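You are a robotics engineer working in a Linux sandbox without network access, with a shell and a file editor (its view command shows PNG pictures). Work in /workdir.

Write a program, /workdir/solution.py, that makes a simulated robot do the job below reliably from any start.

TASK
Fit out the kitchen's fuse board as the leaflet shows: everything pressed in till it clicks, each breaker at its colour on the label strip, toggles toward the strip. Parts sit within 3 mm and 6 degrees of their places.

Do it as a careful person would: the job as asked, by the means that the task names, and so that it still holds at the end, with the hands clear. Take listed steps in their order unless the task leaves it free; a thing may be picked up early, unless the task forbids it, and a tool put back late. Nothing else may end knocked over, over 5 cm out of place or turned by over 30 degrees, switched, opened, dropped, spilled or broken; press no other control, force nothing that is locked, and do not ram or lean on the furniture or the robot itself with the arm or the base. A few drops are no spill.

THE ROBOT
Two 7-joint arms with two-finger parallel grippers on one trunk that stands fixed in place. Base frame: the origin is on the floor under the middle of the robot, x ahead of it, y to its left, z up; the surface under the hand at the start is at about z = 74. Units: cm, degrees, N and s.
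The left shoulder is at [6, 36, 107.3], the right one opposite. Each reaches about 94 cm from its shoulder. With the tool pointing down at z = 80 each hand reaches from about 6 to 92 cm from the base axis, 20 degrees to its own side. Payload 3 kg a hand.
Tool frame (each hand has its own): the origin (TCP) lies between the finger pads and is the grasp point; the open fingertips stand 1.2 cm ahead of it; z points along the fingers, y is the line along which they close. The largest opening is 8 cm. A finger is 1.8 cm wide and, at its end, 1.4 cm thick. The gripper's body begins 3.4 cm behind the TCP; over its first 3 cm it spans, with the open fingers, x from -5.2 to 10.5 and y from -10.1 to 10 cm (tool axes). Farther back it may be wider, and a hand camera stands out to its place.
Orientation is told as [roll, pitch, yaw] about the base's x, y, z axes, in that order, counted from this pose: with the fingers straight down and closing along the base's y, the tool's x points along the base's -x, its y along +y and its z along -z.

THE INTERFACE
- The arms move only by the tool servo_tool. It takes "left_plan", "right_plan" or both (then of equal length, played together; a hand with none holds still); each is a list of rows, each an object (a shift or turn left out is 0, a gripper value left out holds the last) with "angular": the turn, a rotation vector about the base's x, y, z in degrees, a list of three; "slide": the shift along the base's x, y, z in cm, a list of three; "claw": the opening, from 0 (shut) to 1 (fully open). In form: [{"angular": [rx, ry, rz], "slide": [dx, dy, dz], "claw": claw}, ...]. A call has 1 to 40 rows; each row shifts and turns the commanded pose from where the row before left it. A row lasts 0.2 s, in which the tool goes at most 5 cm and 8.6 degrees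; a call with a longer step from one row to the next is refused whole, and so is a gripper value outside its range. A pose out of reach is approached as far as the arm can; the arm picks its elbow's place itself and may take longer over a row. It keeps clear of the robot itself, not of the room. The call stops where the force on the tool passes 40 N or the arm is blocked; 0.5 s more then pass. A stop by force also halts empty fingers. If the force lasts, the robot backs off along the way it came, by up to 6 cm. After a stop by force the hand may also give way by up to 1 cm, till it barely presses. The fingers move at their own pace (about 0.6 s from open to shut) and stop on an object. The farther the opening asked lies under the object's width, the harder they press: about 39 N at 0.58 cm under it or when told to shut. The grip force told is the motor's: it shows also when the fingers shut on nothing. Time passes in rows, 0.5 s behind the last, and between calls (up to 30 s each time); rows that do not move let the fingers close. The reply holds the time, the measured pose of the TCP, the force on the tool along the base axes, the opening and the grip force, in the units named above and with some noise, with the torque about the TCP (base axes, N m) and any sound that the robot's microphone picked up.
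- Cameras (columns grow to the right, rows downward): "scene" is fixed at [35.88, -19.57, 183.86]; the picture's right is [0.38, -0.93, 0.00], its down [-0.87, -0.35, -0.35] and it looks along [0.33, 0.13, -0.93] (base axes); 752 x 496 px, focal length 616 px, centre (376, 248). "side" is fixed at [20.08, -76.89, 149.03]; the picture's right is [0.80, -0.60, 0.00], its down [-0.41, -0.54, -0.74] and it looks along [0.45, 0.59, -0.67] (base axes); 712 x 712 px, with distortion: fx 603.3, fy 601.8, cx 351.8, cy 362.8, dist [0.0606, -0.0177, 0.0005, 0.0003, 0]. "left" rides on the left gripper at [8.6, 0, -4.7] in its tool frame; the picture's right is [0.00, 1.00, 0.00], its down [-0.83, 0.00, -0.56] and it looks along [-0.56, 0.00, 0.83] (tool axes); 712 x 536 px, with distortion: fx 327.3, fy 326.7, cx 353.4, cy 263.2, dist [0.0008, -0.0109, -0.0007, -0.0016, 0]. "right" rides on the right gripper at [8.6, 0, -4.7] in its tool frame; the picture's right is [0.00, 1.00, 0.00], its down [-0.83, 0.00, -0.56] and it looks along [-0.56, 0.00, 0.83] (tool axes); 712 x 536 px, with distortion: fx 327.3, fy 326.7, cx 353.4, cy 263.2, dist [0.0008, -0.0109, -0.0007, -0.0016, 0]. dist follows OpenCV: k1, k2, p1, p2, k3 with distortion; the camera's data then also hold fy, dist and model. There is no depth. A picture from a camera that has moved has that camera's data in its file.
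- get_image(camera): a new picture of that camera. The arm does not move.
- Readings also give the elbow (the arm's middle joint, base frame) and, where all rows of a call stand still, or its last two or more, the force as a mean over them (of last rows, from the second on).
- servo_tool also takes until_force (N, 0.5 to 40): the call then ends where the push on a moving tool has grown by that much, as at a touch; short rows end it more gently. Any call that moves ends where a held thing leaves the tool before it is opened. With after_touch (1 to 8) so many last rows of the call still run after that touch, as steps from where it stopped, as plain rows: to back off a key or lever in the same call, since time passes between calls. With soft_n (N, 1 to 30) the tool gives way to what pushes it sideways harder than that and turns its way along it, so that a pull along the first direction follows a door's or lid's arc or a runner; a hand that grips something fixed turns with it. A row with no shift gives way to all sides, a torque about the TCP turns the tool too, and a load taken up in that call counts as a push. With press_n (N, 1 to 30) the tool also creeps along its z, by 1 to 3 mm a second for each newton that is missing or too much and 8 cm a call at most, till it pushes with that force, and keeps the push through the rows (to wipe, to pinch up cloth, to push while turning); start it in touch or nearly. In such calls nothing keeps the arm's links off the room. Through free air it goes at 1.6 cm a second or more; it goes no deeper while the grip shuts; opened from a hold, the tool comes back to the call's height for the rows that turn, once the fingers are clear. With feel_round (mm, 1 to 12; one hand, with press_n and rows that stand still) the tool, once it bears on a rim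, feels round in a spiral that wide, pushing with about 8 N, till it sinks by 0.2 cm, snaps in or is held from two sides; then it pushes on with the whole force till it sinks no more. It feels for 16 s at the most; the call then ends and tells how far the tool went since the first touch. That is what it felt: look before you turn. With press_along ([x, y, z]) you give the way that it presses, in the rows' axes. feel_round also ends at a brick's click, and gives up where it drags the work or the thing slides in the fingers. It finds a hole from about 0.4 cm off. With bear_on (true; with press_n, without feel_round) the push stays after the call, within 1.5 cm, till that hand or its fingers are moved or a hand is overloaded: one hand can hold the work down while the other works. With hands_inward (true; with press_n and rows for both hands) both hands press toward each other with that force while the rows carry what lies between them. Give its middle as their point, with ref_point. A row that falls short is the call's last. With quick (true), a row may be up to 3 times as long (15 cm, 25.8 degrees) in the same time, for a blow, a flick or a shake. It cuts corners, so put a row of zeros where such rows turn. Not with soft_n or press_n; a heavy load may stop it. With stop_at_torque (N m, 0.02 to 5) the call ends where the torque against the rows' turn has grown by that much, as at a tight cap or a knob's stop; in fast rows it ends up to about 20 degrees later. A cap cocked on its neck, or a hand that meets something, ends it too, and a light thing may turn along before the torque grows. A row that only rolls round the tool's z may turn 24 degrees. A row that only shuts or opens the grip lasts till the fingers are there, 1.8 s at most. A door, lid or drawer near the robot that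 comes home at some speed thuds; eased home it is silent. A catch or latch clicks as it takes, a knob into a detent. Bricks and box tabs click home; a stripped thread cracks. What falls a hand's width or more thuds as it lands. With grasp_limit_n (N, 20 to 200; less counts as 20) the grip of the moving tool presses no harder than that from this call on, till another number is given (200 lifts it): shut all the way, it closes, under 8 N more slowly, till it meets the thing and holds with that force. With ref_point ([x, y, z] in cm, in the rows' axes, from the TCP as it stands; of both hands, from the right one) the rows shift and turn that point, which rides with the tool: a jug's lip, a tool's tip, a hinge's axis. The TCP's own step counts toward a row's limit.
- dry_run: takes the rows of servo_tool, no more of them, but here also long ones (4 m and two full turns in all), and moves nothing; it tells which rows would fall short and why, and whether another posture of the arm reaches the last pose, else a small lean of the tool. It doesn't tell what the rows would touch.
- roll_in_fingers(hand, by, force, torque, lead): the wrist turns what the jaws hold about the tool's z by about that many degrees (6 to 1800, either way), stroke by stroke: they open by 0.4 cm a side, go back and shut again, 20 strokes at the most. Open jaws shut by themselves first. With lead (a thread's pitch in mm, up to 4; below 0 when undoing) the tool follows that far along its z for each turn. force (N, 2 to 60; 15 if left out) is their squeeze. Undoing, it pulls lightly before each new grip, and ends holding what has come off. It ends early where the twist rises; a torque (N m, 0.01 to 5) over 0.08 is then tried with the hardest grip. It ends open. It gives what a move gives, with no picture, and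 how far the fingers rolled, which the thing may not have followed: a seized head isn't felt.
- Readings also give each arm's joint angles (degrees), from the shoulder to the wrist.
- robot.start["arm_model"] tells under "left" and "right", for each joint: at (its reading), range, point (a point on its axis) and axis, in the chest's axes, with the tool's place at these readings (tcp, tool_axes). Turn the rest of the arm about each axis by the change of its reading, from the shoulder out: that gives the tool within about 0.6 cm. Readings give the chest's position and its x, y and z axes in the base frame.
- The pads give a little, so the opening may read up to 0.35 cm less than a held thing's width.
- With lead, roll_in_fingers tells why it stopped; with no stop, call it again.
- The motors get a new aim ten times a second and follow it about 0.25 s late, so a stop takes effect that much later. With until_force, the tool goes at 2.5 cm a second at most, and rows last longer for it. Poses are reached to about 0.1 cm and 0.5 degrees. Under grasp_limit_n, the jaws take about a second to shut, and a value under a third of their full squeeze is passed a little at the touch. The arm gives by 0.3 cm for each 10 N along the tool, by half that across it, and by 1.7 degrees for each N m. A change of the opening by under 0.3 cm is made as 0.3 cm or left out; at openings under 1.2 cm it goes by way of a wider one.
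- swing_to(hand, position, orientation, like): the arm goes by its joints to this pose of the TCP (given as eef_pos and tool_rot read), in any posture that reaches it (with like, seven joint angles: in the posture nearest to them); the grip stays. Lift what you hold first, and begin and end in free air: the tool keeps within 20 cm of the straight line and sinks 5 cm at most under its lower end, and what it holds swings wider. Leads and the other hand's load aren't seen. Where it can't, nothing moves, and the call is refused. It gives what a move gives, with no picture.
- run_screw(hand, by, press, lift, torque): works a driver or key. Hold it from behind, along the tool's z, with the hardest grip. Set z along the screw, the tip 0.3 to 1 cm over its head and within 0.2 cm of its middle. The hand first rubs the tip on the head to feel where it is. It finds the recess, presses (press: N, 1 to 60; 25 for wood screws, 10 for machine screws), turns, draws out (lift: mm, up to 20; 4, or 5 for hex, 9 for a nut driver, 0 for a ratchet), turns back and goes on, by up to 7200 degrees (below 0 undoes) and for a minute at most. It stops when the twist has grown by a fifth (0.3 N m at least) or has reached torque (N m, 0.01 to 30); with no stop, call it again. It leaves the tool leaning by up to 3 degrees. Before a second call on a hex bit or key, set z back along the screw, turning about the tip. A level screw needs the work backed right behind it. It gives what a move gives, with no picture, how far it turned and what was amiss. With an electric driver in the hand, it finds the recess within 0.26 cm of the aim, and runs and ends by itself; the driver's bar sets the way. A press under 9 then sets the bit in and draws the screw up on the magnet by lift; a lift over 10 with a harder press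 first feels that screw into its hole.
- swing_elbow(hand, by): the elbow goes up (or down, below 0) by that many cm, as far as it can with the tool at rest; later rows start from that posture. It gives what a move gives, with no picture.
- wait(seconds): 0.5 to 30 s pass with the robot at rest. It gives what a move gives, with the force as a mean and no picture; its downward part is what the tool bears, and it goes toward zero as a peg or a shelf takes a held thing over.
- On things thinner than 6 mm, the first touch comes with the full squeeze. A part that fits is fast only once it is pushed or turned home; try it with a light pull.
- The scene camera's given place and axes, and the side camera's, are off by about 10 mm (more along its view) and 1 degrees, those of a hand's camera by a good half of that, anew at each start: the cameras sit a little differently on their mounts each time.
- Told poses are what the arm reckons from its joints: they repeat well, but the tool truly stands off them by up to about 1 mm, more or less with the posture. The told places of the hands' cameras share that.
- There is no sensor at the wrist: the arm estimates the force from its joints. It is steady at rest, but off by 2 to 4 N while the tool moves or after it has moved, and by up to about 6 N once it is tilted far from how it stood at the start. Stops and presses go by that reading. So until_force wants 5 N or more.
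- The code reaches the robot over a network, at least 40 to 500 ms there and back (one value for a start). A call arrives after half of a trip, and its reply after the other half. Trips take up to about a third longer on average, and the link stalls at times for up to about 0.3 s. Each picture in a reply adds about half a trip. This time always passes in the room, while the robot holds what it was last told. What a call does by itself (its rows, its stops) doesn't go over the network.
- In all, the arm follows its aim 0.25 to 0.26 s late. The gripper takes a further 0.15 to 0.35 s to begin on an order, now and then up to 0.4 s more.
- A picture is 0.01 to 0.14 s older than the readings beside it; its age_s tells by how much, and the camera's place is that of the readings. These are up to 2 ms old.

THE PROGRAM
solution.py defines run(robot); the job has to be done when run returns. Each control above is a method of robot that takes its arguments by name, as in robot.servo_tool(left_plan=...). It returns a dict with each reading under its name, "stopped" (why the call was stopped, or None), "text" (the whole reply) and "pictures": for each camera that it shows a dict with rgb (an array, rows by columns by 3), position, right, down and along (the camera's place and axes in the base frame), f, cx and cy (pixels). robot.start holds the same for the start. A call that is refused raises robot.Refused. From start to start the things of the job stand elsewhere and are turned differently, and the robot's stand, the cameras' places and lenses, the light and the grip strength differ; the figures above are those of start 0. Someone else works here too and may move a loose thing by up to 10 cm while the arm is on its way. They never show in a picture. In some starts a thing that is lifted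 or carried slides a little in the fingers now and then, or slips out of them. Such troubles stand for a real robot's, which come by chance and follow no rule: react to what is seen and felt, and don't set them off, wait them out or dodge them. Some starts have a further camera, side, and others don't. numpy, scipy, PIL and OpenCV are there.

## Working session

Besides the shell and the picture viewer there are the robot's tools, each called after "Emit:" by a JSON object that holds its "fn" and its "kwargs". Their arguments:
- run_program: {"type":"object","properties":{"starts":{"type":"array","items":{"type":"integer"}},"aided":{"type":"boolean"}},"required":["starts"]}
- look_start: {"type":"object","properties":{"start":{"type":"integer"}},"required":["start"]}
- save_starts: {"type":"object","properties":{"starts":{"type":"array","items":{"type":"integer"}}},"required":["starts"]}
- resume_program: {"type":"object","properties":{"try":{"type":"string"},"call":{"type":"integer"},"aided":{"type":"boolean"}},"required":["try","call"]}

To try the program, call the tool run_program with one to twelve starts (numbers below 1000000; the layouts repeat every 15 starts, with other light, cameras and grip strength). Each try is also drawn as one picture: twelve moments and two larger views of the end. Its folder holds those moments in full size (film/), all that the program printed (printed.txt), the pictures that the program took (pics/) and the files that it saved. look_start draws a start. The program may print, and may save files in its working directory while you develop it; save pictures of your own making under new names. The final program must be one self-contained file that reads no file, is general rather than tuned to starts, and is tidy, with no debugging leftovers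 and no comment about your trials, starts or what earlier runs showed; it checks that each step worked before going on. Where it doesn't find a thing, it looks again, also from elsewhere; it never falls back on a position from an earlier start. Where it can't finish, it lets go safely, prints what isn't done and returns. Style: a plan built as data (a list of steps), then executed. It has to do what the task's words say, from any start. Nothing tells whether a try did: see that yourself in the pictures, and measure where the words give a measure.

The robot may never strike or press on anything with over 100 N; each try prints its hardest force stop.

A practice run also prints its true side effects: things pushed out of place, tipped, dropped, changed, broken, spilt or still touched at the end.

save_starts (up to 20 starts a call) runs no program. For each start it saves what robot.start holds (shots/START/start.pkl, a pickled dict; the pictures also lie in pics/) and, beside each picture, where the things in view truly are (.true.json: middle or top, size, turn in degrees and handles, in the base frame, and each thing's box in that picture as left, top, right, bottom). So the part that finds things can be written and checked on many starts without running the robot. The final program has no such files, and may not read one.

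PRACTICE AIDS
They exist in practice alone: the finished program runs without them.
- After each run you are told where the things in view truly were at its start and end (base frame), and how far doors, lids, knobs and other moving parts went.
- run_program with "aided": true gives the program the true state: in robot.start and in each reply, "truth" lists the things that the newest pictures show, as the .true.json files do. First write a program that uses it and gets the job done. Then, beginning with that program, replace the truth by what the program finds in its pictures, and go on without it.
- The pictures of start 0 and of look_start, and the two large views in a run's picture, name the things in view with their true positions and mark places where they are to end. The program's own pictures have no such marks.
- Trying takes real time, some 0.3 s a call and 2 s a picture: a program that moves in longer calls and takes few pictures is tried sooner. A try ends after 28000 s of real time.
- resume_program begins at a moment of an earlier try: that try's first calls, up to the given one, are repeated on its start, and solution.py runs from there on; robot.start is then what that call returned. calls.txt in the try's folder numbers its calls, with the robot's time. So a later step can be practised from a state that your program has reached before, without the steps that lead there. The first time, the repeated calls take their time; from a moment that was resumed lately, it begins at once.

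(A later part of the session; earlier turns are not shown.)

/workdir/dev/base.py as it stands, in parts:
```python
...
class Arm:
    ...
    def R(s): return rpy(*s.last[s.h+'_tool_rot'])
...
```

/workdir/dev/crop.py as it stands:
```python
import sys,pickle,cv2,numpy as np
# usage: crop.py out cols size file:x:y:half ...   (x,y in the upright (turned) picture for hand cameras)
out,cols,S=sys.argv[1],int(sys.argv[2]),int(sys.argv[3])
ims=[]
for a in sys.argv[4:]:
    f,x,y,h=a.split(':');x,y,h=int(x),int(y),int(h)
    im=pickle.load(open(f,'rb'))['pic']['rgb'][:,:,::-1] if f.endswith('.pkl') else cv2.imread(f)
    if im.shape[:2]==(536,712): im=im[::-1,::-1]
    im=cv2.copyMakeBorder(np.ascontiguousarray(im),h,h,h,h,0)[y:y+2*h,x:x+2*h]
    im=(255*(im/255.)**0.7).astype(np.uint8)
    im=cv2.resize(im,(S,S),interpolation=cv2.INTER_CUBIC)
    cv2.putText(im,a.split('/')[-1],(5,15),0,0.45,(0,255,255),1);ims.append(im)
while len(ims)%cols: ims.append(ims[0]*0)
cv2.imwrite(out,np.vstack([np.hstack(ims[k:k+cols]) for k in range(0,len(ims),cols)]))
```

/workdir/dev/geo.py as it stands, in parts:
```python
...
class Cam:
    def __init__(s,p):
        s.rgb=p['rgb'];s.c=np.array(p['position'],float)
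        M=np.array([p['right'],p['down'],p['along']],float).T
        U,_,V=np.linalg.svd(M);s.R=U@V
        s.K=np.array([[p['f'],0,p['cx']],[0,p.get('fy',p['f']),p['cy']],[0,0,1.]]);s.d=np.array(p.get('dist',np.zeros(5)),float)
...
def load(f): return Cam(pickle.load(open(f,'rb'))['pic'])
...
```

View /workdir/v/a.png

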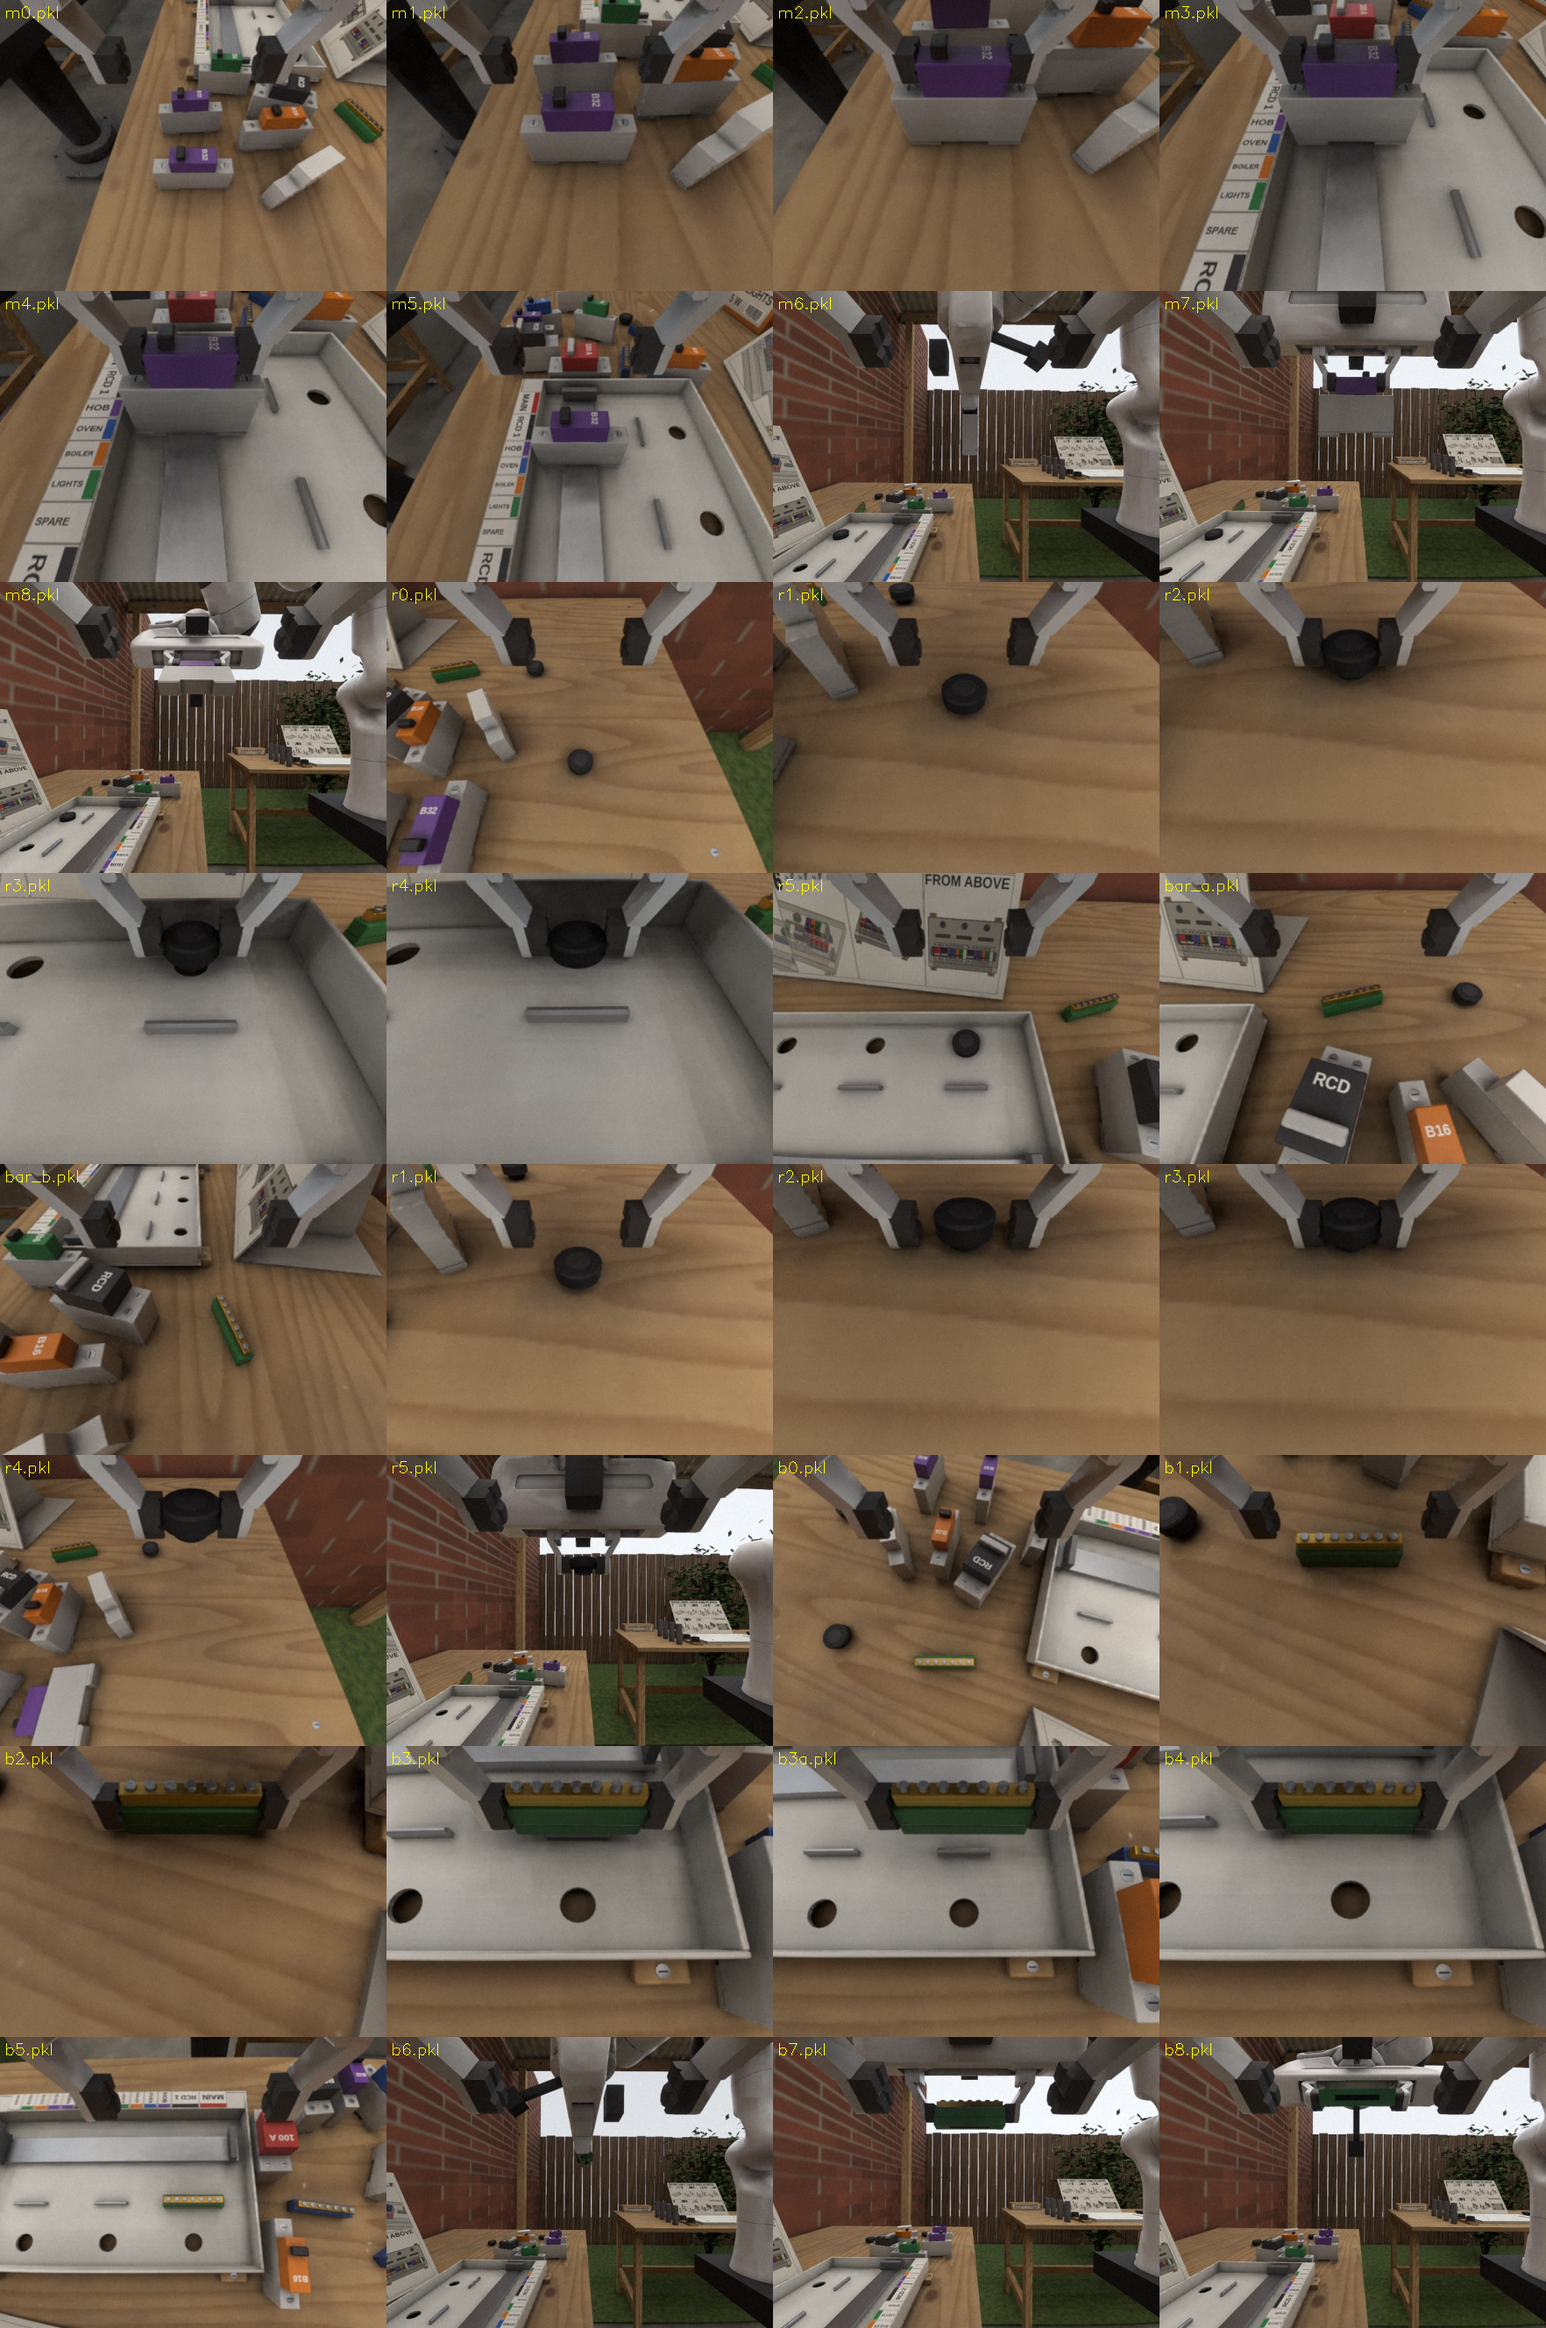

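```bash
cd /workdir; python3 dev/crop.py v/a.png 3 520 runs/005_start1/m1.pkl:355:220:130 runs/005_start1/m3.pkl:355:160:160 runs/005_start1/r1.pkl:352:205:60 runs/005_start1/r3.pkl:352:130:90 runs/007_start1/b1.pkl:350:180:115 runs/007_start1/b3a.pkl:350:120:160 runs/005_start1/m7.pkl:358:180:110 runs/004_start1/r5.pkl:365:180:70 runs/006_start1/k3a.pkl:355:170:170
```

```text
(no output)
```

View /workdir/v/a.png

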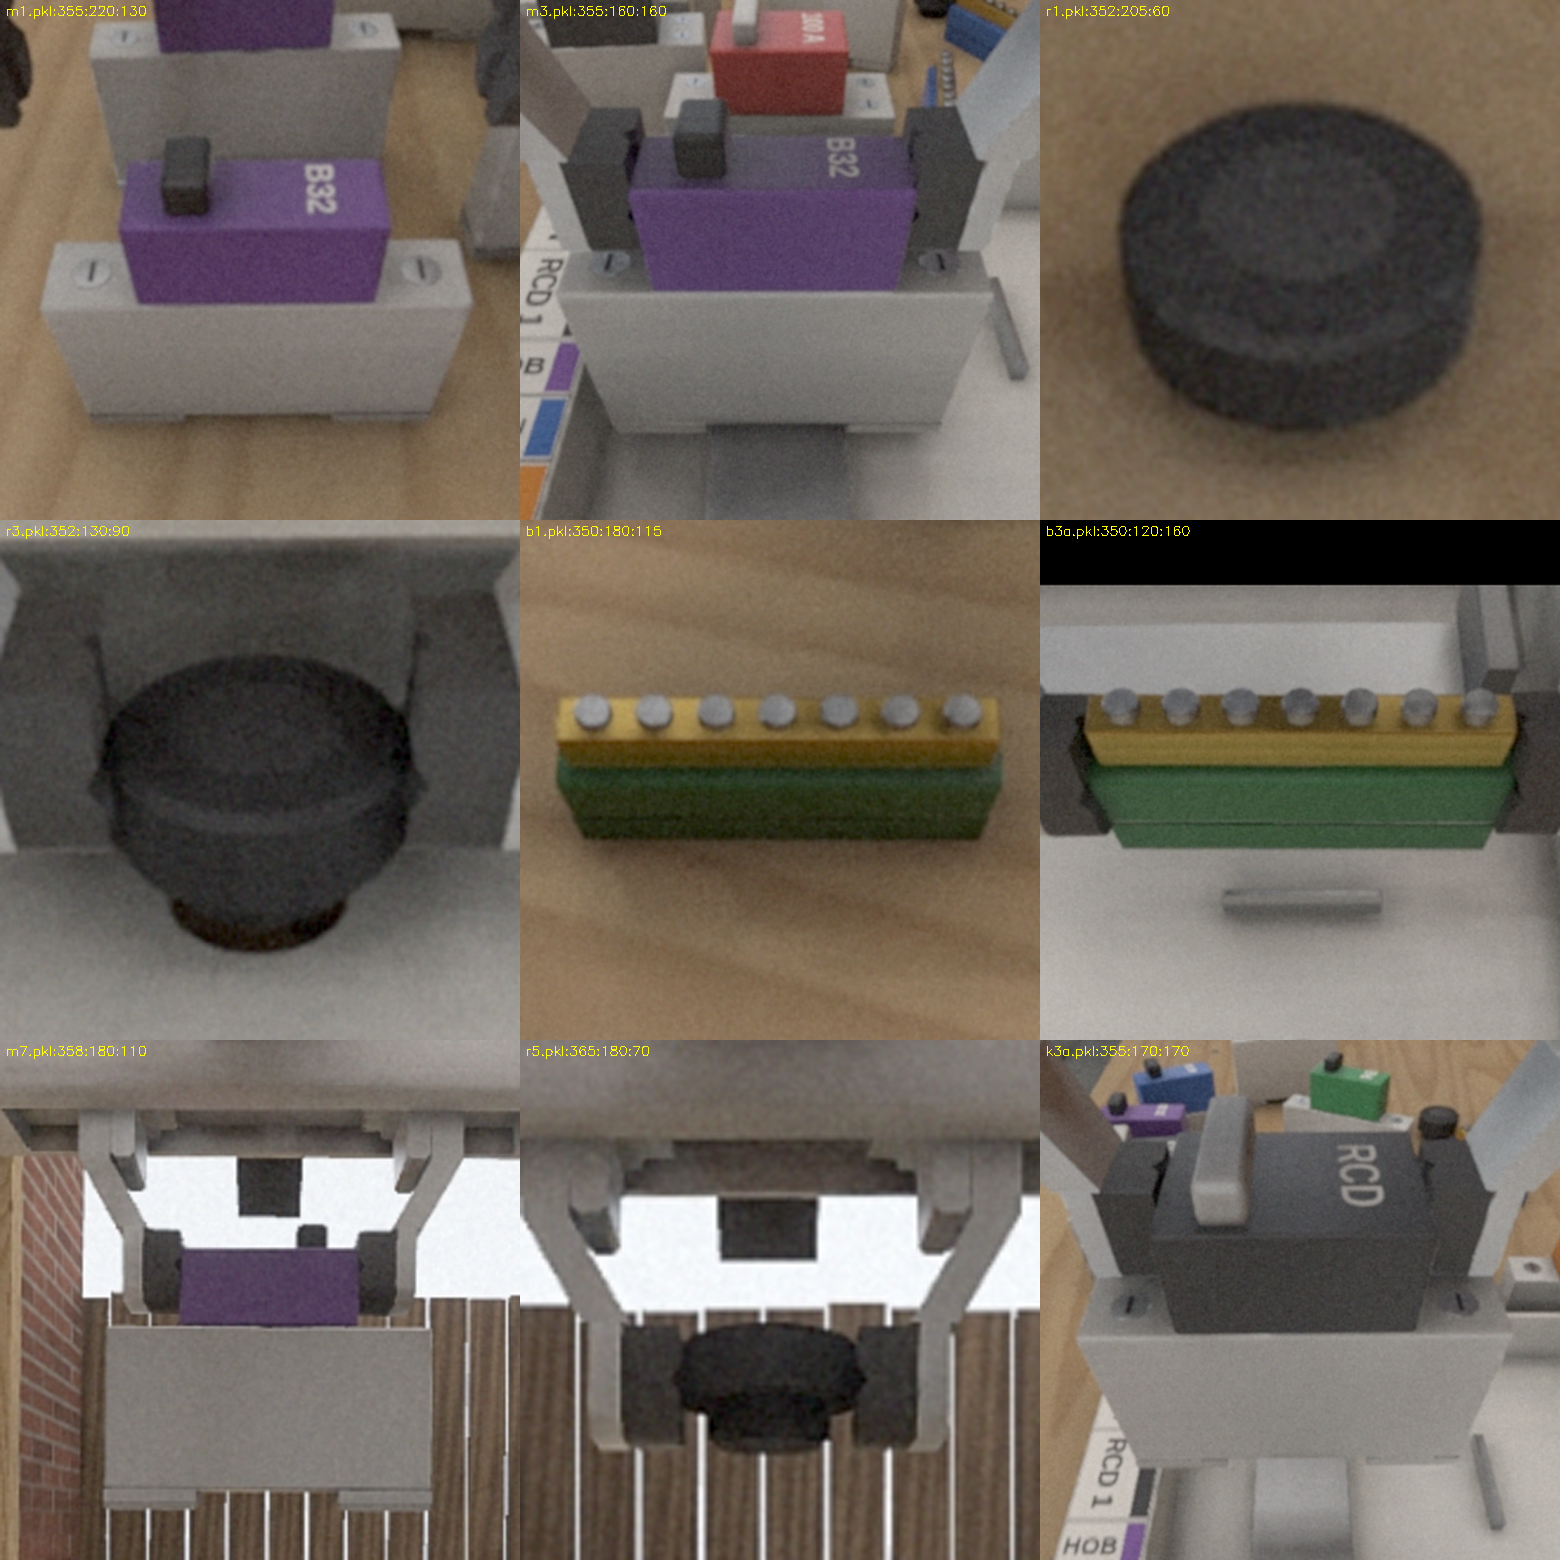

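```bash
mkdir -p /workdir/src && cd /workdir/src && cat > 10_geometry.py <<'E'
import itertools
from dataclasses import dataclass, field

import cv2
import numpy as np
from scipy import ndimage
from scipy.optimize import linear_sum_assignment
from scipy.spatial.transform import Rotation

# ---------------------------------------------------------------- geometry

TABLE_Z = 74.0
UP = np.array([0.0, 0.0, 1.0])
CORNERS = np.array(list(itertools.product((-1.0, 1.0), repeat=3)))


def frame(shift=(0, 0, 0), turn=(0, 0, 0)):
    """A 4x4 pose (or a stack of them) from a shift and a rotation vector in degrees."""
    shift, turn = np.broadcast_arrays(np.asarray(shift, float), np.asarray(turn, float))
    pose = np.tile(np.eye(4), shift.shape[:-1] + (1, 1))
    pose[..., :3, :3] = Rotation.from_rotvec(np.radians(turn)).as_matrix()
    pose[..., :3, 3] = shift
    return pose


def flat(x, y, yaw=0.0, z=TABLE_Z):
    return frame((x, y, z), (0, 0, yaw))


def apply(pose, points):
    return np.asarray(points, float) @ pose[:3, :3].T + pose[:3, 3]


def nudged(pose, change, pivot=None):
    """The pose shifted by change[:3] and turned by change[3:] about a point, in base axes."""
    pivot = pose[:3, 3] if pivot is None else pivot
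    change = np.asarray(change, float)
    return frame(pivot + change[..., :3], change[..., 3:]) @ frame(-pivot) @ pose


def turn_between(start, end):
    return np.degrees(Rotation.from_matrix(end[:3, :3] @ start[:3, :3].T).as_rotvec())


def yaw_of(pose):
    return np.degrees(np.arctan2(pose[1, 0] - pose[0, 1], pose[0, 0] + pose[1, 1]))


def unit(vectors):
    return vectors / np.maximum(np.linalg.norm(vectors, axis=-1, keepdims=True), 1e-9)


@dataclass
class Solids:
    """Oriented boxes; one marked round is the cylinder inside its box."""
    mid: np.ndarray
    axes: np.ndarray
    half: np.ndarray
    round: np.ndarray

    @staticmethod
    def of(spans, round_ones=False):
        """From rows of (x0, x1, y0, y1, z0, z1)."""
        spans = np.array(spans, float).reshape(-1, 3, 2)
        return Solids(spans.mean(2), np.tile(np.eye(3), (len(spans), 1, 1)),
                      abs(spans[..., 1] - spans[..., 0]) / 2, np.full(len(spans), round_ones))

    def __add__(self, other):
        return Solids(*(np.concatenate(pair) for pair in zip(vars(self).values(), vars(other).values())))

    def __getitem__(self, which):
        return Solids(*(values[which] for values in vars(self).values()))

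    def at(self, pose):
        return Solids(apply(pose, self.mid), pose[:3, :3] @ self.axes, self.half, self.round)

    def grown(self, margin):
        return Solids(self.mid, self.axes, np.maximum(self.half + margin, 1e-3), self.round)

    def corners(self):
        return (self.mid[:, None] + (CORNERS * self.half[:, None]) @ self.axes.transpose(0, 2, 1)).reshape(-1, 3)

    def contains(self, points):
        local = (points[None] - self.mid[:, None]) @ self.axes / self.half[:, None]
        outside_round = self.round[:, None] & (np.hypot(local[..., 0], local[..., 1]) > 1)
        return ((abs(local) < 1).all(2) & ~outside_round).any(0)

    def entry(self, origin, rays):
        """For each solid and ray, the multiple of the ray at which it enters (inf if it misses)."""
        start = (origin - self.mid)[:, None] @ self.axes
        along = rays @ self.axes + 1e-9
        middle, spread = -start / along, self.half[:, None] / abs(along)
        near, far = (middle - spread).max(2), (middle + spread).min(2)
        for i in np.flatnonzero(self.round):
            p, d = start[i, 0, :2], along[i, :, :2]
            a, b = (d * d).sum(1), d @ p
            root = np.sqrt(np.maximum(b * b - a * (p @ p - self.half[i, 0] ** 2), 0))
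            near[i], far[i] = np.maximum(near[i], (-b - root) / a), np.minimum(far[i], (root - b) / a)
        return np.where((near < far) & (far > 0), near, np.inf)

    def hides(self, origin, points):
        return (self.entry(origin, points - origin) < 1).any(0)

    def gaps(self, other, enough=3.0):
        """Clearance of each pair of boxes by separating axes (below 0: overlap), capped at `enough`."""
        extent = [(abs(s.axes) * s.half[:, None]).sum(2) for s in (self, other)]
        offset = other.mid[None] - self.mid[:, None]
        gaps = np.minimum((abs(offset) - extent[0][:, None] - extent[1][None]).max(2), enough)
        i, j = np.nonzero(gaps < enough)
        a, b = self.axes[i].transpose(0, 2, 1), other.axes[j].transpose(0, 2, 1)
        lines = unit(np.concatenate([a, b, np.cross(a[:, :, None], b[:, None]).reshape(-1, 9, 3)], 1))
        reach = sum((abs(lines @ s.axes[k]) * s.half[k][:, None]).sum(2) for s, k in ((self, i), (other, j)))
        apart = abs((lines * offset[i, j][:, None]).sum(2)) - reach
        gaps[i, j] = np.minimum(np.where(abs(lines).sum(2) > 0.5, apart, -np.inf).max(1), enough)
        return gaps


NOTHING = Solids.of([])

E
cat > 20_shapes.py <<'E'
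# ------------------------------------------------------------------ shapes
# Every shape has x toward the back of the board, y to the left and z up, as it is when fitted.

MATERIALS = ("wood", "grey", "black", "red", "orange", "green", "blue", "purple", "brass")
PITCH = 1.8
RAIL_X, RIB_X, HOLE_X, STRIP_X = -3.5, 3.6, 8.2, -8.65
FLOOR, RIM = 1.55, 4.0


def line(start, end, facing=(0, 0, 0), spacing=0.3):
    """Outline samples, as rows of point, tangent and the side from which they may be seen."""
    start, end = np.array(start, float), np.array(end, float)
    count = max(1, round(np.linalg.norm(end - start) / spacing))
    points = start + (end - start) * (np.arange(count)[:, None] + 0.5) / count
    return np.stack(np.broadcast_arrays(points, unit(end - start), facing), 1)


def circle(centre, radius, facing=0, count=32):
    angle = np.arange(count) * 2 * np.pi / count
    out = np.c_[np.cos(angle), np.sin(angle), np.zeros(count)]
    return np.stack([np.add(centre, radius * out), np.cross(UP, out), facing * out], 1)


def outline_of(mid, half, is_round):
    if is_round:
        return [circle(mid + side * half[2] * UP, half[0]) for side in (-1, 1)]
    return [line(mid + a * half, mid + b * half)
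            for a, b in itertools.combinations(CORNERS, 2) if (a != b).sum() == 1]


def skin_of(mid, half, is_round, spacing):
    """Surface samples, as rows of point and of normal times area."""
    rows = []
    for axis, side in itertools.product([2] if is_round else range(3), (-1, 1)):
        counts = np.maximum(1, np.round(2 * half / spacing)).astype(int)
        counts[axis] = 1
        grid = (2 * np.indices(counts).reshape(3, -1).T + 1) / counts - 1
        grid[:, axis] = side
        area = 4 * half.prod() / half[axis] / len(grid)
        rows += [(mid + g * half, side * area * np.eye(3)[axis])
                 for g in grid if not is_round or np.hypot(*g[:2]) < 1]
    if is_round:
        count = round(2 * np.pi * half[0] / spacing)
        rows += [(point, out * 4 * np.pi * half[0] * half[2] / count)
                 for point, _, out in circle(mid, half[0], 1, count)]
    return np.array(rows)


class Shape:
    """Solids with a material each. The first solid is the one that the thing is told by."""

    def __init__(self, blocks, round_ones=False, outline=None, spacing=0.75):
        self.solids = Solids.of([block[1:] for block in blocks], round_ones)
        self.materials = np.array([MATERIALS.index(block[0]) for block in blocks])
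        corners = self.solids.corners()
        self.centre = (corners.min(0) + corners.max(0)) / 2
        each = list(zip(self.solids.mid, self.solids.half, self.solids.round))
        self.outline = np.concatenate(outline or [piece for solid in each for piece in outline_of(*solid)])
        skins = [skin_of(*solid, min(spacing, 1.5 * np.median(solid[1]))) for solid in each]
        skins = [s[~self.solids.contains(s[:, 0] + 0.05 * unit(s[:, 1]))] for s in skins]
        self.skin = np.concatenate(skins)
        self.skin_materials = np.repeat(self.materials, [len(s) for s in skins])


def module_shape(colour, units):
    side = units * PITCH / 2 - 0.02
    blocks = [("grey" if colour == "white" else colour, -2.25, 2.25, -side, side, 4.6, 6.6),
              ("grey", -4.1, 4.1, -side, side, 0.45, 4.6),
              ("grey", -4.1, -1.8, -side, side, 0, 0.45),
              ("grey", 1.8, 4.1, -side, side, 0, 0.45)]
    if colour != "white":
        blocks.append(("grey" if units > 1 else "black", -1.6, -0.8, 0.3 - side, side - 0.3, 6.6, 7.3))
    return Shape(blocks)


def bar_shape(colour):
    return Shape([(colour, -0.7, 0.7, -3.5, 3.5, 0, 1.7), ("brass", -0.4, 0.4, -3.3, 3.3, 1.7, 2.3)])


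def board_shape():
    blocks = [("grey", -11, 11, -17, 17, 1.16, FLOOR),
              ("grey", -11, -8.36, -17, 17, FLOOR, RIM + 0.1),
              ("grey", 10.75, 11, -17, 17, FLOOR, RIM),
              ("grey", RAIL_X - 1.75, RAIL_X + 1.75, -14.46, 14.46, FLOOR, 2.3)]
    outline = []
    for s in (-1, 1):
        blocks += [("grey", -11, 11, s * 16.75, s * 17, FLOOR, RIM),
                   ("grey", RAIL_X - 2.2, RAIL_X + 2.2, s * 14.46, s * 15.24, FLOOR, RIM + 0.05)]
        for height, facing in ((RIM, -s), (1.16, s)):
            outline += [line((s * 11, -17, height), (s * 11, 17, height), (facing, 0, 0), 0.8),
                        line((-11, s * 17, height), (11, s * 17, height), (0, facing, 0), 0.6)]
        outline += [line((RAIL_X + s * 1.74, -14, 2.3), (RAIL_X + s * 1.74, 14, 2.3), (-s, 0, 0), 0.8),
                    line((STRIP_X + s * 0.285, -14.4, RIM + 0.1), (STRIP_X + s * 0.285, 14.4, RIM + 0.1), spacing=0.9)]
    for y in (-10, 0, 10):
        blocks.append(("grey", RIB_X - 0.2, RIB_X + 0.2, y - 2, y + 2, FLOOR, 2.15))
        outline += [circle((HOLE_X, y, FLOOR), 1.0, 1), circle((HOLE_X, y, 1.16), 1.05, -1)]
        outline += [line((RIB_X - 0.15, y + s * 2, 1.95), (RIB_X + 0.15, y + s * 2, 1.95), spacing=0.1) for s in (-1, 1)]
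    return Shape(blocks, outline=outline, spacing=3.0)


def hand_solids(opening):
    """Fingers (the first six), body, camera and wrist, in the tool frame."""
    finger = ((0.9, 0, 1.4, -0.9, 1.2), (1.0, 0.8, 2.0, -2.1, -0.9), (1.05, 0.6, 2.7, -3.4, -2.1))
    return Solids.of([(-x, x, s * (opening / 2 + inner), s * (opening / 2 + outer), z0, z1)
                      for x, inner, outer, z0, z1 in finger for s in (-1, 1)]
                     + [(-2.2, 2.2, -10.1, 10.1, -6.4, -3.4), (-3.2, 3.2, -10.3, 10.3, -10.5, -5.6),
                        (-5.2, 10.8, -1.7, 1.7, -10.5, -5.0), (-4.8, 4.8, -4.8, 4.8, -26, -10.5)])


MODULE_UNITS = {"red": 2, "black": 2, "purple": 1, "blue": 1, "orange": 1, "green": 1, "white": 1}
SHAPES = {f"{colour} module": module_shape(colour, units) for colour, units in MODULE_UNITS.items()}
SHAPES.update({f"{colour} bar": bar_shape(colour) for colour in ("green", "blue")})
SHAPES["grommet"] = Shape([("black", -1.48, 1.48, -1.48, 1.48, 0.72, 1.68), ("black", -0.93, 0.93, -0.93, 0.93, 0, 0.72)],
                          round_ones=True, spacing=0.45)
BOARD = board_shape()

E
cat > 30_view.py <<'E'
# ------------------------------------------------------------------ pictures

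class View:
    """One picture with its camera; `own` are the solids of the hand that took it."""

    def __init__(self, camera, picture, own=NOTHING):
        self.camera, self.own = camera, own
        self.rgb = picture["rgb"]
        self.smooth = cv2.GaussianBlur(self.rgb.astype(np.float32) / 255, (0, 0), 0.8)
        self.size = np.array(self.rgb.shape[1::-1])
        self.told = frame(picture["position"])
        self.told[:3, :3] = Rotation.from_matrix(np.array([picture[k] for k in ("right", "down", "along")]).T).as_matrix()
        self.pose = self.told
        self.focal = np.array([picture["f"], picture.get("fy", picture["f"])], float)
        self.centre = np.array([picture["cx"], picture["cy"]], float)
        self.distortion = np.array(picture.get("dist", np.zeros(5)), float)

    @property
    def eye(self):
        return self.pose[:3, 3]

    def correct(self, mount_error):
        self.pose = self.told @ frame(mount_error[:3], mount_error[3:])

    def project(self, points):
        local = (points - self.eye) @ self.pose[:3, :3]
        depth = np.maximum(local[..., 2], 1e-3)
        x, y = np.clip(local[..., 0] / depth, -1.6, 1.6), np.clip(local[..., 1] / depth, -1.6, 1.6)
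        k1, k2, p1, p2, k3 = self.distortion
        r = x * x + y * y
        gain = 1 + r * (k1 + r * (k2 + r * k3)) + 2 * (p1 * y + p2 * x)
        return np.stack([x * gain + p2 * r, y * gain + p1 * r], -1) * self.focal + self.centre

    def rays(self, pixels):
        lens = np.array([[self.focal[0], 0, self.centre[0]], [0, self.focal[1], self.centre[1]], [0, 0, 1]])
        plane = cv2.undistortPoints(np.asarray(pixels, float).reshape(-1, 1, 2), lens, self.distortion)[:, 0]
        return unit(np.c_[plane, np.ones(len(plane))] @ self.pose[:3, :3].T)

    def inside(self, pixels, border=0):
        return ((pixels >= border) & (pixels <= self.size - 1 - border)).all(-1)

    def sees(self, points, blockers=NOTHING):
        seen = self.inside(self.project(points), 4)
        seen[seen] = ~(self.own + blockers).hides(self.eye, points[seen])
        return seen

    def sample(self, pixels, image=None):
        """Interpolated values at a two-dimensional array of pixels."""
        return cv2.remap(self.smooth if image is None else image, pixels.astype(np.float32), None,
                         cv2.INTER_LINEAR, borderMode=cv2.BORDER_REPLICATE)

    def edges_near(self, shape, pose, blockers, reach):
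        """Seeks each visible outline sample's edge within `reach` cm across the outline.

        Returns the samples' points, the pixels found, their normals and the edges' strengths."""
        points = apply(pose, shape.outline[:, 0])
        tangents, facing = (shape.outline[:, k] @ pose[:3, :3].T for k in (1, 2))
        keep = (facing * (self.eye - points)).sum(1) >= 0
        keep[keep] = self.sees(points[keep], blockers + shape.solids.at(pose).grown(-0.04))
        keep &= np.linalg.norm(np.cross(tangents, unit(points - self.eye)), axis=1) > 0.35
        if not keep.any():
            return np.zeros((0, 3)), np.zeros((0, 2)), np.zeros((0, 2)), np.zeros(0)
        points = points[keep]
        pixels = self.project(points)
        along = unit(self.project(points + 0.01 * tangents[keep]) - pixels)
        across = along[:, ::-1] * (-1, 1)
        radius = np.clip(reach * self.focal[0] / np.linalg.norm(points - self.eye, axis=1), 2, 30)[:, None]
        steps = np.arange(-np.ceil(radius.max()) - 1.5, np.ceil(radius.max()) + 1.6, 0.5)
        track = pixels[:, None] + steps[:, None] * across[:, None]
        profile = sum(self.sample(track + k * along[:, None]) for k in (-1.5, 0, 1.5)) / 3
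        slope = np.linalg.norm(profile[:, 4:] - profile[:, :-4], axis=2) / 2
        before, peak, after, steps = slope[:, :-2], slope[:, 1:-1], slope[:, 2:], steps[3:-3]
        merit = peak * (peak >= before) * (peak > after) * np.exp(-(steps / radius) ** 2) * (abs(steps) <= radius)
        best = np.arange(len(points)), merit.argmax(1)
        bend = np.minimum(before[best] - 2 * peak[best] + after[best], -1e-9)
        shift = steps[best[1]] + np.clip(0.25 * (before[best] - after[best]) / bend, -0.5, 0.5)
        return points, pixels + shift[:, None] * across, across, peak[best] * (merit[best] > 0)


def solve(errors, values, spread, weights=1.0, tolerance=np.inf):
    """Robust Gauss-Newton steps for values that are expected within `spread` of zero."""
    for _ in range(3):
        error = errors(values)
        slopes = np.stack([(errors(values + 1e-3 * step) - error) * 1e3 for step in np.diag(spread)], 1)
        weighted = slopes.T * (weights / (1 + (error / tolerance) ** 2))
        values = values - spread * np.linalg.solve(weighted @ slopes + np.eye(len(values)),
                                                   weighted @ error + values / spread)
    return values


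def fit_outline(shape, views, arrange, spread, reaches, blockers=NOTHING, values=None):
    """Adjusts values till the shape's outline lies on the pictures' edges.

    arrange(values) returns the shape's pose. Also returns the share of the outline that found its edge."""
    spread = np.array(spread, float)
    values = np.zeros(len(spread)) if values is None else values
    for reach in reaches:
        pose = arrange(values)
        found = [view.edges_near(shape, pose, blockers, reach) for view in views]
        strength = np.concatenate([edges[3] for edges in found])
        if len(strength) < 8:
            return values, 0.0
        local = [apply(np.linalg.inv(pose), edges[0]) for edges in found]
        scale = np.concatenate([view.focal[0] / np.linalg.norm(edges[0] - view.eye, axis=1)
                                for view, edges in zip(views, found)])

        def errors(trial):
            moved = arrange(trial)
            return np.concatenate([((view.project(apply(moved, points)) - edges[1]) * edges[2]).sum(1)
                                   for view, points, edges in zip(views, local, found)])

        tolerance = np.maximum(0.5, reach * scale / 4)
        weights = np.clip(strength / 0.04, 0, 1) ** 2 / (2 * tolerance) ** 2
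        values = solve(errors, values, spread, weights, tolerance)
    return values, float(np.mean((abs(errors(values)) < np.maximum(1.0, 0.06 * scale)) & (strength > 0.01)))


def ground_grid(x_range, y_range, z, cell):
    x, y = np.meshgrid(np.arange(*x_range, cell), np.arange(*y_range, cell), indexing="ij")
    return np.stack([x, y, np.full(x.shape, z)], -1)


def paleness(rgb):
    """High on what is light and without colour, whatever the colour cast."""
    logs = np.log(rgb + 0.02)
    return 1.5 * logs[..., 2] - 0.5 * logs[..., 0]


def match_board(view, x_range, y_range, yaws):
    """The board pose at which its pale tray, rail and holes match the picture best, and how well."""
    pattern = ground_grid((-13.5, 13.6), (-19.5, 19.6), TABLE_Z + 2.5, 0.5)
    x, y = pattern[..., 0], pattern[..., 1]
    look = 1.0 * ((abs(x) < 11) & (abs(y) < 17)) - 0.3 * ((abs(x - RAIL_X) < 1.75) & (abs(y) < 15))
    look -= 1.5 * (np.hypot(x - HOLE_X, (y + 5) % 10 - 5) < 1.1) * (abs(y) < 12)
    look = ndimage.gaussian_filter(look, 1.0).ravel()
    centres = ground_grid(x_range, y_range, 0.0, 0.5).reshape(-1, 3)
    pale = paleness(view.smooth)
    best = (-1.0, None)
    for yaw in yaws:
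        turned = flat(*centres.mean(0)[:2], yaw, 0)
        span = np.ptp(centres, axis=0) / 2 + (14, 20, 0)
        grid = apply(turned, ground_grid((-span[0], span[0]), (-span[1], span[1]), TABLE_Z + 2.5, 0.5))
        seen = view.sees(grid.reshape(-1, 3)).reshape(grid.shape[:2]).astype(np.float32)
        values = view.sample(view.project(grid), pale) * seen
        ones, wanted = np.ones(x.shape, np.float32), look.reshape(x.shape).astype(np.float32)
        n, sv, svv, sw, sww, svw = (cv2.matchTemplate(a, b, cv2.TM_CCORR) for a, b in (
            (seen, ones), (values, ones), (values ** 2, ones), (seen, wanted), (seen, wanted ** 2), (values, wanted)))
        score = (n * svw - sv * sw) / np.sqrt(np.maximum((n * svv - sv ** 2) * (n * sww - sw ** 2), 1.0))
        score[n < 0.5 * ones.size] = -1
        i, j = np.unravel_index(score.argmax(), score.shape)
        if score[i, j] > best[0]:
            best = (score[i, j], flat(*grid[i + x.shape[0] // 2, j + x.shape[1] // 2, :2], yaw))
    return best[1], best[0]


def calibrate(views, board):
    """Fits the board's pose together with each camera's mounting error to pictures of the board."""
    cameras = sorted({view.camera for view in views})
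    spread = np.array([3, 3, 3] + [0.6] * 6 * len(cameras), float)

    def arrange(values):
        for view in views:
            view.correct(values[3:].reshape(-1, 6)[cameras.index(view.camera)])
        return nudged(board, (*values[:2], 0, 0, 0, values[2]))

    (x, y), yaw = board[:2, 3], yaw_of(board)
    matches = [(view, *match_board(view, (x - 6, x + 6), (y - 6, y + 6), yaw + np.arange(-6, 7, 1.5))) for view in views]
    marks = np.array([(a, b, 2.5) for a in (-8, 8) for b in (-12, 12)])
    sighted = [(view, apply(pose, marks)) for view, pose, score in matches if score > 0.5]
    if not sighted:
        return board, {}, 0.0
    aims = [unit((points - view.eye) @ view.pose[:3, :3]) for view, points in sighted]

    def errors(values):
        points = apply(arrange(values), marks)
        return np.ravel([unit((points - view.eye) @ view.pose[:3, :3]) - aim for (view, _), aim in zip(sighted, aims)]) * 60

    values = solve(errors, np.zeros(len(spread)), spread)
    values = solve(errors, values, spread, tolerance=1.0)
    values, share = fit_outline(BOARD, views, arrange, spread, (1.0, 0.8, 0.6, 0.45, 0.3, 0.2, 0.15, 0.15), values=values)
    return arrange(values), dict(zip(cameras, values[3:].reshape(-1, 6))), share

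E
cat > ../dev/lib.py <<'E'
import glob,pickle,time,json,sys,os
for f in sorted(glob.glob('/workdir/src/[1-8]*.py')): exec(compile(open(f).read(),f,'exec'))
def toolpose(o,h):
    T=frame(o[h+'_eef_pos']);T[:3,:3]=Rotation.from_euler('xyz',o[h+'_tool_rot'],degrees=True).as_matrix()@np.diag([-1.,1,-1]);return T
def lv(f,cam):
    d=pickle.load(open(f,'rb'))
    own=NOTHING if cam=='scene' else hand_solids(d['o'][cam+'_opening'])[:7].grown(0.25).at(toolpose(d['o'],cam))
    v=View(cam,d['pic'],own);v.o=d['o'];v.name=os.path.basename(f)[:-4];return v
def rundir(s): return sorted(glob.glob('/workdir/runs/01[012]_start%d'%s))[-1]
def survey(s):
    r=rundir(s)
    return lv(r+'/s0.pkl','scene'),[lv(r+'/r%d.pkl'%i,'right') for i in range(7)],[lv(r+'/l%d.pkl'%i,'left') for i in range(7)]
def draw(v,things,blockers=NOTHING,sc=1,col=(0,255,0)):
    im=cv2.resize(np.ascontiguousarray(v.rgb[:,:,::-1]),None,fx=sc,fy=sc,interpolation=cv2.INTER_CUBIC)
    for shape,pose in things:
        P=apply(pose,shape.outline[:,0]);k=((shape.outline[:,2]@pose[:3,:3].T)*(v.eye-P)).sum(1)>=0
        k&=v.sees(P,blockers+shape.solids.at(pose).grown(-.04))
        for q in v.project(P[k]): cv2.circle(im,tuple(int(round(a)) for a in ((q+.5)*sc-.5)),0 if sc<2 else 1,col,-1)
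    return im if v.camera=='scene' else np.ascontiguousarray(im[::-1,::-1])
def sheet(ims,cols,out='/workdir/v/a.png'):
    H=max(i.shape[0] for i in ims);W=max(i.shape[1] for i in ims)
    ims=[cv2.copyMakeBorder(i,0,H-i.shape[0],0,W-i.shape[1],0) for i in ims]
    while len(ims)%cols: ims.append(ims[0]*0)
    cv2.imwrite(out,np.vstack([np.hstack(ims[k:k+cols]) for k in range(0,len(ims),cols)]))
np.set_printoptions(precision=3,suppress=True,linewidth=200)
E
cat > ../dev/t_cal.py <<'E'
exec(open('/workdir/dev/lib.py').read())
out={}
for s in range(30,44):
    t=time.time();S,R,L=survey(s)
    b,sc=match_board(S,(55,95),(-45,35),np.arange(-30,31,3))
    t1=time.time()
    B,err,share=calibrate(R[3:]+L[3:],b)
    Br,er,sr=calibrate(R[3:],b);Bl,el,sl=calibrate(L[3:],b)
    print(s,'scene',b[:2,3],round(yaw_of(b),1),round(float(sc),2),'| joint',B[:2,3],round(yaw_of(B),2),round(share,2),'R',Br[:2,3]-B[:2,3],round(sr,2),'L',Bl[:2,3]-B[:2,3],round(sl,2),'t %.1f %.1f'%(t1-t,(time.time()-t1)/2))
    print('    ',err['right'],er['right']-err['right'],err['left'])
    out[s]=(B,err)
pickle.dump(out,open('/workdir/dev/cal.pk','wb'))
E
cd ../dev && python3 t_cal.py
```

```text
30 scene [ 75.5 -15. ] 0.0 0.86 | joint [ 74.942 -16.983] -0.28 0.94 R [-0.015  0.015] 0.96 L [0.045 0.001] 0.96 t 0.3 1.2
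     [ 0.223 -0.077 -0.536 -0.218 -0.767  0.705] [-0.023 -0.011 -0.001 -0.015  0.07  -0.112] [-0.347 -0.039  0.004  0.113 -0.092 -0.066]
31 scene [ 72.  -19.5] 0.0 0.83 | joint [ 74.999 -17.032] 0.06 0.95 R [ 0.008 -0.02 ] 0.96 L [-0.01   0.012] 0.95 t 0.3 1.2
     [-0.095  0.318  0.979  0.229 -0.161 -0.38 ] [ 0.016  0.     0.007  0.005 -0.05   0.066] [-0.435 -0.028  0.6    0.147  0.133  0.069]
32 scene [ 73.  -15.5] 0.0 0.89 | joint [ 75.032 -17.055] 0.86 0.88 R [0.025 0.014] 0.95 L [-0.088 -0.089] 0.94 t 0.2 1.2
     [-0.371 -0.719 -0.321  0.582  0.337 -0.303] [ 0.056 -0.017  0.002 -0.02  -0.256  0.798] [-0.123  0.347 -0.534  0.544  0.365 -0.469]
33 scene [ 75. -14.] 0.0 0.86 | joint [ 75.01  -17.007] -0.98 0.82 R [0.823 0.298] 0.56 L [0.051 0.147] 0.91 t 0.2 1.2
     [-0.154  0.074  0.673  0.196 -0.314  0.81 ] [ 0.847  0.644  0.494 -0.121 -1.151  1.195] [ 0.447  0.217 -0.669  0.353 -0.113  0.691]
34 scene [ 76.5 -15. ] 0.0 0.86 | joint [ 74.97  -16.939] 0.42 0.92 R [ 0.034 -0.016] 0.94 L [-0.043  0.004] 0.95 t 0.2 1.2
     [-0.094  0.139  0.44   0.169  0.523 -0.265] [ 0.061 -0.024  0.009 -0.052 -0.32   0.847] [-0.449  0.242 -0.94  -0.196  0.035 -0.122]
35 scene [ 75.5 -20.5] 0.0 0.89 | joint [ 74.987 -17.032] 0.2 0.94 R [ 0.011 -0.02 ] 0.95 L [-0.028  0.007] 0.96 t 0.2 1.1
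     [ 0.215  0.436  0.997  0.249  0.292 -0.706] [ 0.034 -0.005  0.004 -0.012 -0.123  0.203] [-0.61   0.552 -0.814 -0.516  0.126  0.075]
36 scene [ 74.  -14.5] 0.0 0.88 | joint [ 75.031 -17.053] -0.22 0.93 R [-0.018 -0.003] 0.94 L [0.018 0.008] 0.93 t 0.2 1.1
     [ 0.071 -0.284  1.046  0.109 -0.215 -0.001] [-0.014 -0.001 -0.009  0.003  0.111 -0.372] [ 0.108  0.294 -0.29   0.205 -0.222  0.378]
37 scene [ 76. -17.] 0.0 0.89 | joint [ 75.029 -16.962] -0.05 0.92 R [ 0.009 -0.047] 0.94 L [0.01 0.04] 0.94 t 0.2 1.1
     [ 0.097  0.295  1.366  0.147 -0.449  0.146] [ 0.032 -0.029  0.011 -0.058 -0.098  0.11 ] [-0.53   0.674 -0.744  0.529  0.234 -0.066]
38 scene [ 74.5 -16.5] 0.0 0.87 | joint [ 75.037 -17.033] 0.37 0.89 R [ 0.019 -0.055] 0.94 L [-0.062  0.021] 0.94 t 0.2 1.2
     [-0.489 -0.693  0.017 -0.028 -0.224 -0.554] [ 0.005 -0.013  0.019 -0.011 -0.045  0.154] [-0.221  0.236 -0.334  0.049  0.068  0.104]
39 scene [ 75.5 -16.5] 0.0 0.87 | joint [ 75.074 -16.877] 0.06 0.95 R [0.009 0.011] 0.96 L [0.005 0.002] 0.95 t 0.2 1.2
     [ 0.025 -0.052  0.06   1.185 -0.148 -0.128] [ 0.037 -0.012  0.002 -0.021 -0.167  0.47 ] [-0.168  0.03  -0.971  0.644 -0.24   0.528]
40 scene [ 75.5 -16. ] 0.0 0.85 | joint [ 74.998 -17.041] -0.3 0.96 R [-0.009 -0.029] 0.96 L [0.014 0.032] 0.96 t 0.3 1.2
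     [-0.108  0.136 -0.045  0.455 -0.659  0.09 ] [-0.032  0.01   0.001  0.015  0.173 -0.504] [ 0.246  0.516 -1.148  0.21   0.121  0.328]
41 scene [ 72.5 -18.5] 0.0 0.87 | joint [ 75.008 -17.077] -0.2 0.92 R [-0.009 -0.065] 0.96 L [0.014 0.049] 0.95 t 0.2 1.2
     [-0.264 -0.092 -0.878 -0.391 -0.563 -0.221] [-0.042  0.004  0.025  0.009  0.219 -0.693] [-0.491  0.125 -1.087  0.343 -0.316  0.234]
42 scene [ 74.5 -14.5] 0.0 0.88 | joint [ 74.979 -16.933] 0.08 0.96 R [ 0.006 -0.001] 0.96 L [-0.018 -0.011] 0.96 t 0.3 1.2
     [ 0.287  0.387  0.23  -0.071 -0.335  0.   ] [ 0.003  0.     0.002  0.001 -0.012  0.021] [ 0.426 -0.262 -0.518  0.49  -0.271  0.231]
43 scene [73.5 -9.5] 0.0 0.89 | joint [75.024 -6.971] -0.18 0.93 R [-0.096  0.007] 0.92 L [ 0.008 -0.014] 0.97 t 0.2 1.1
     [ 0.063  0.718  0.694 -0.343 -0.39   0.508] [-0.043  0.014 -0.021  0.021  0.183 -0.418] [ 0.222  0.339  1.566  0.674 -0.403 -0.119]
```

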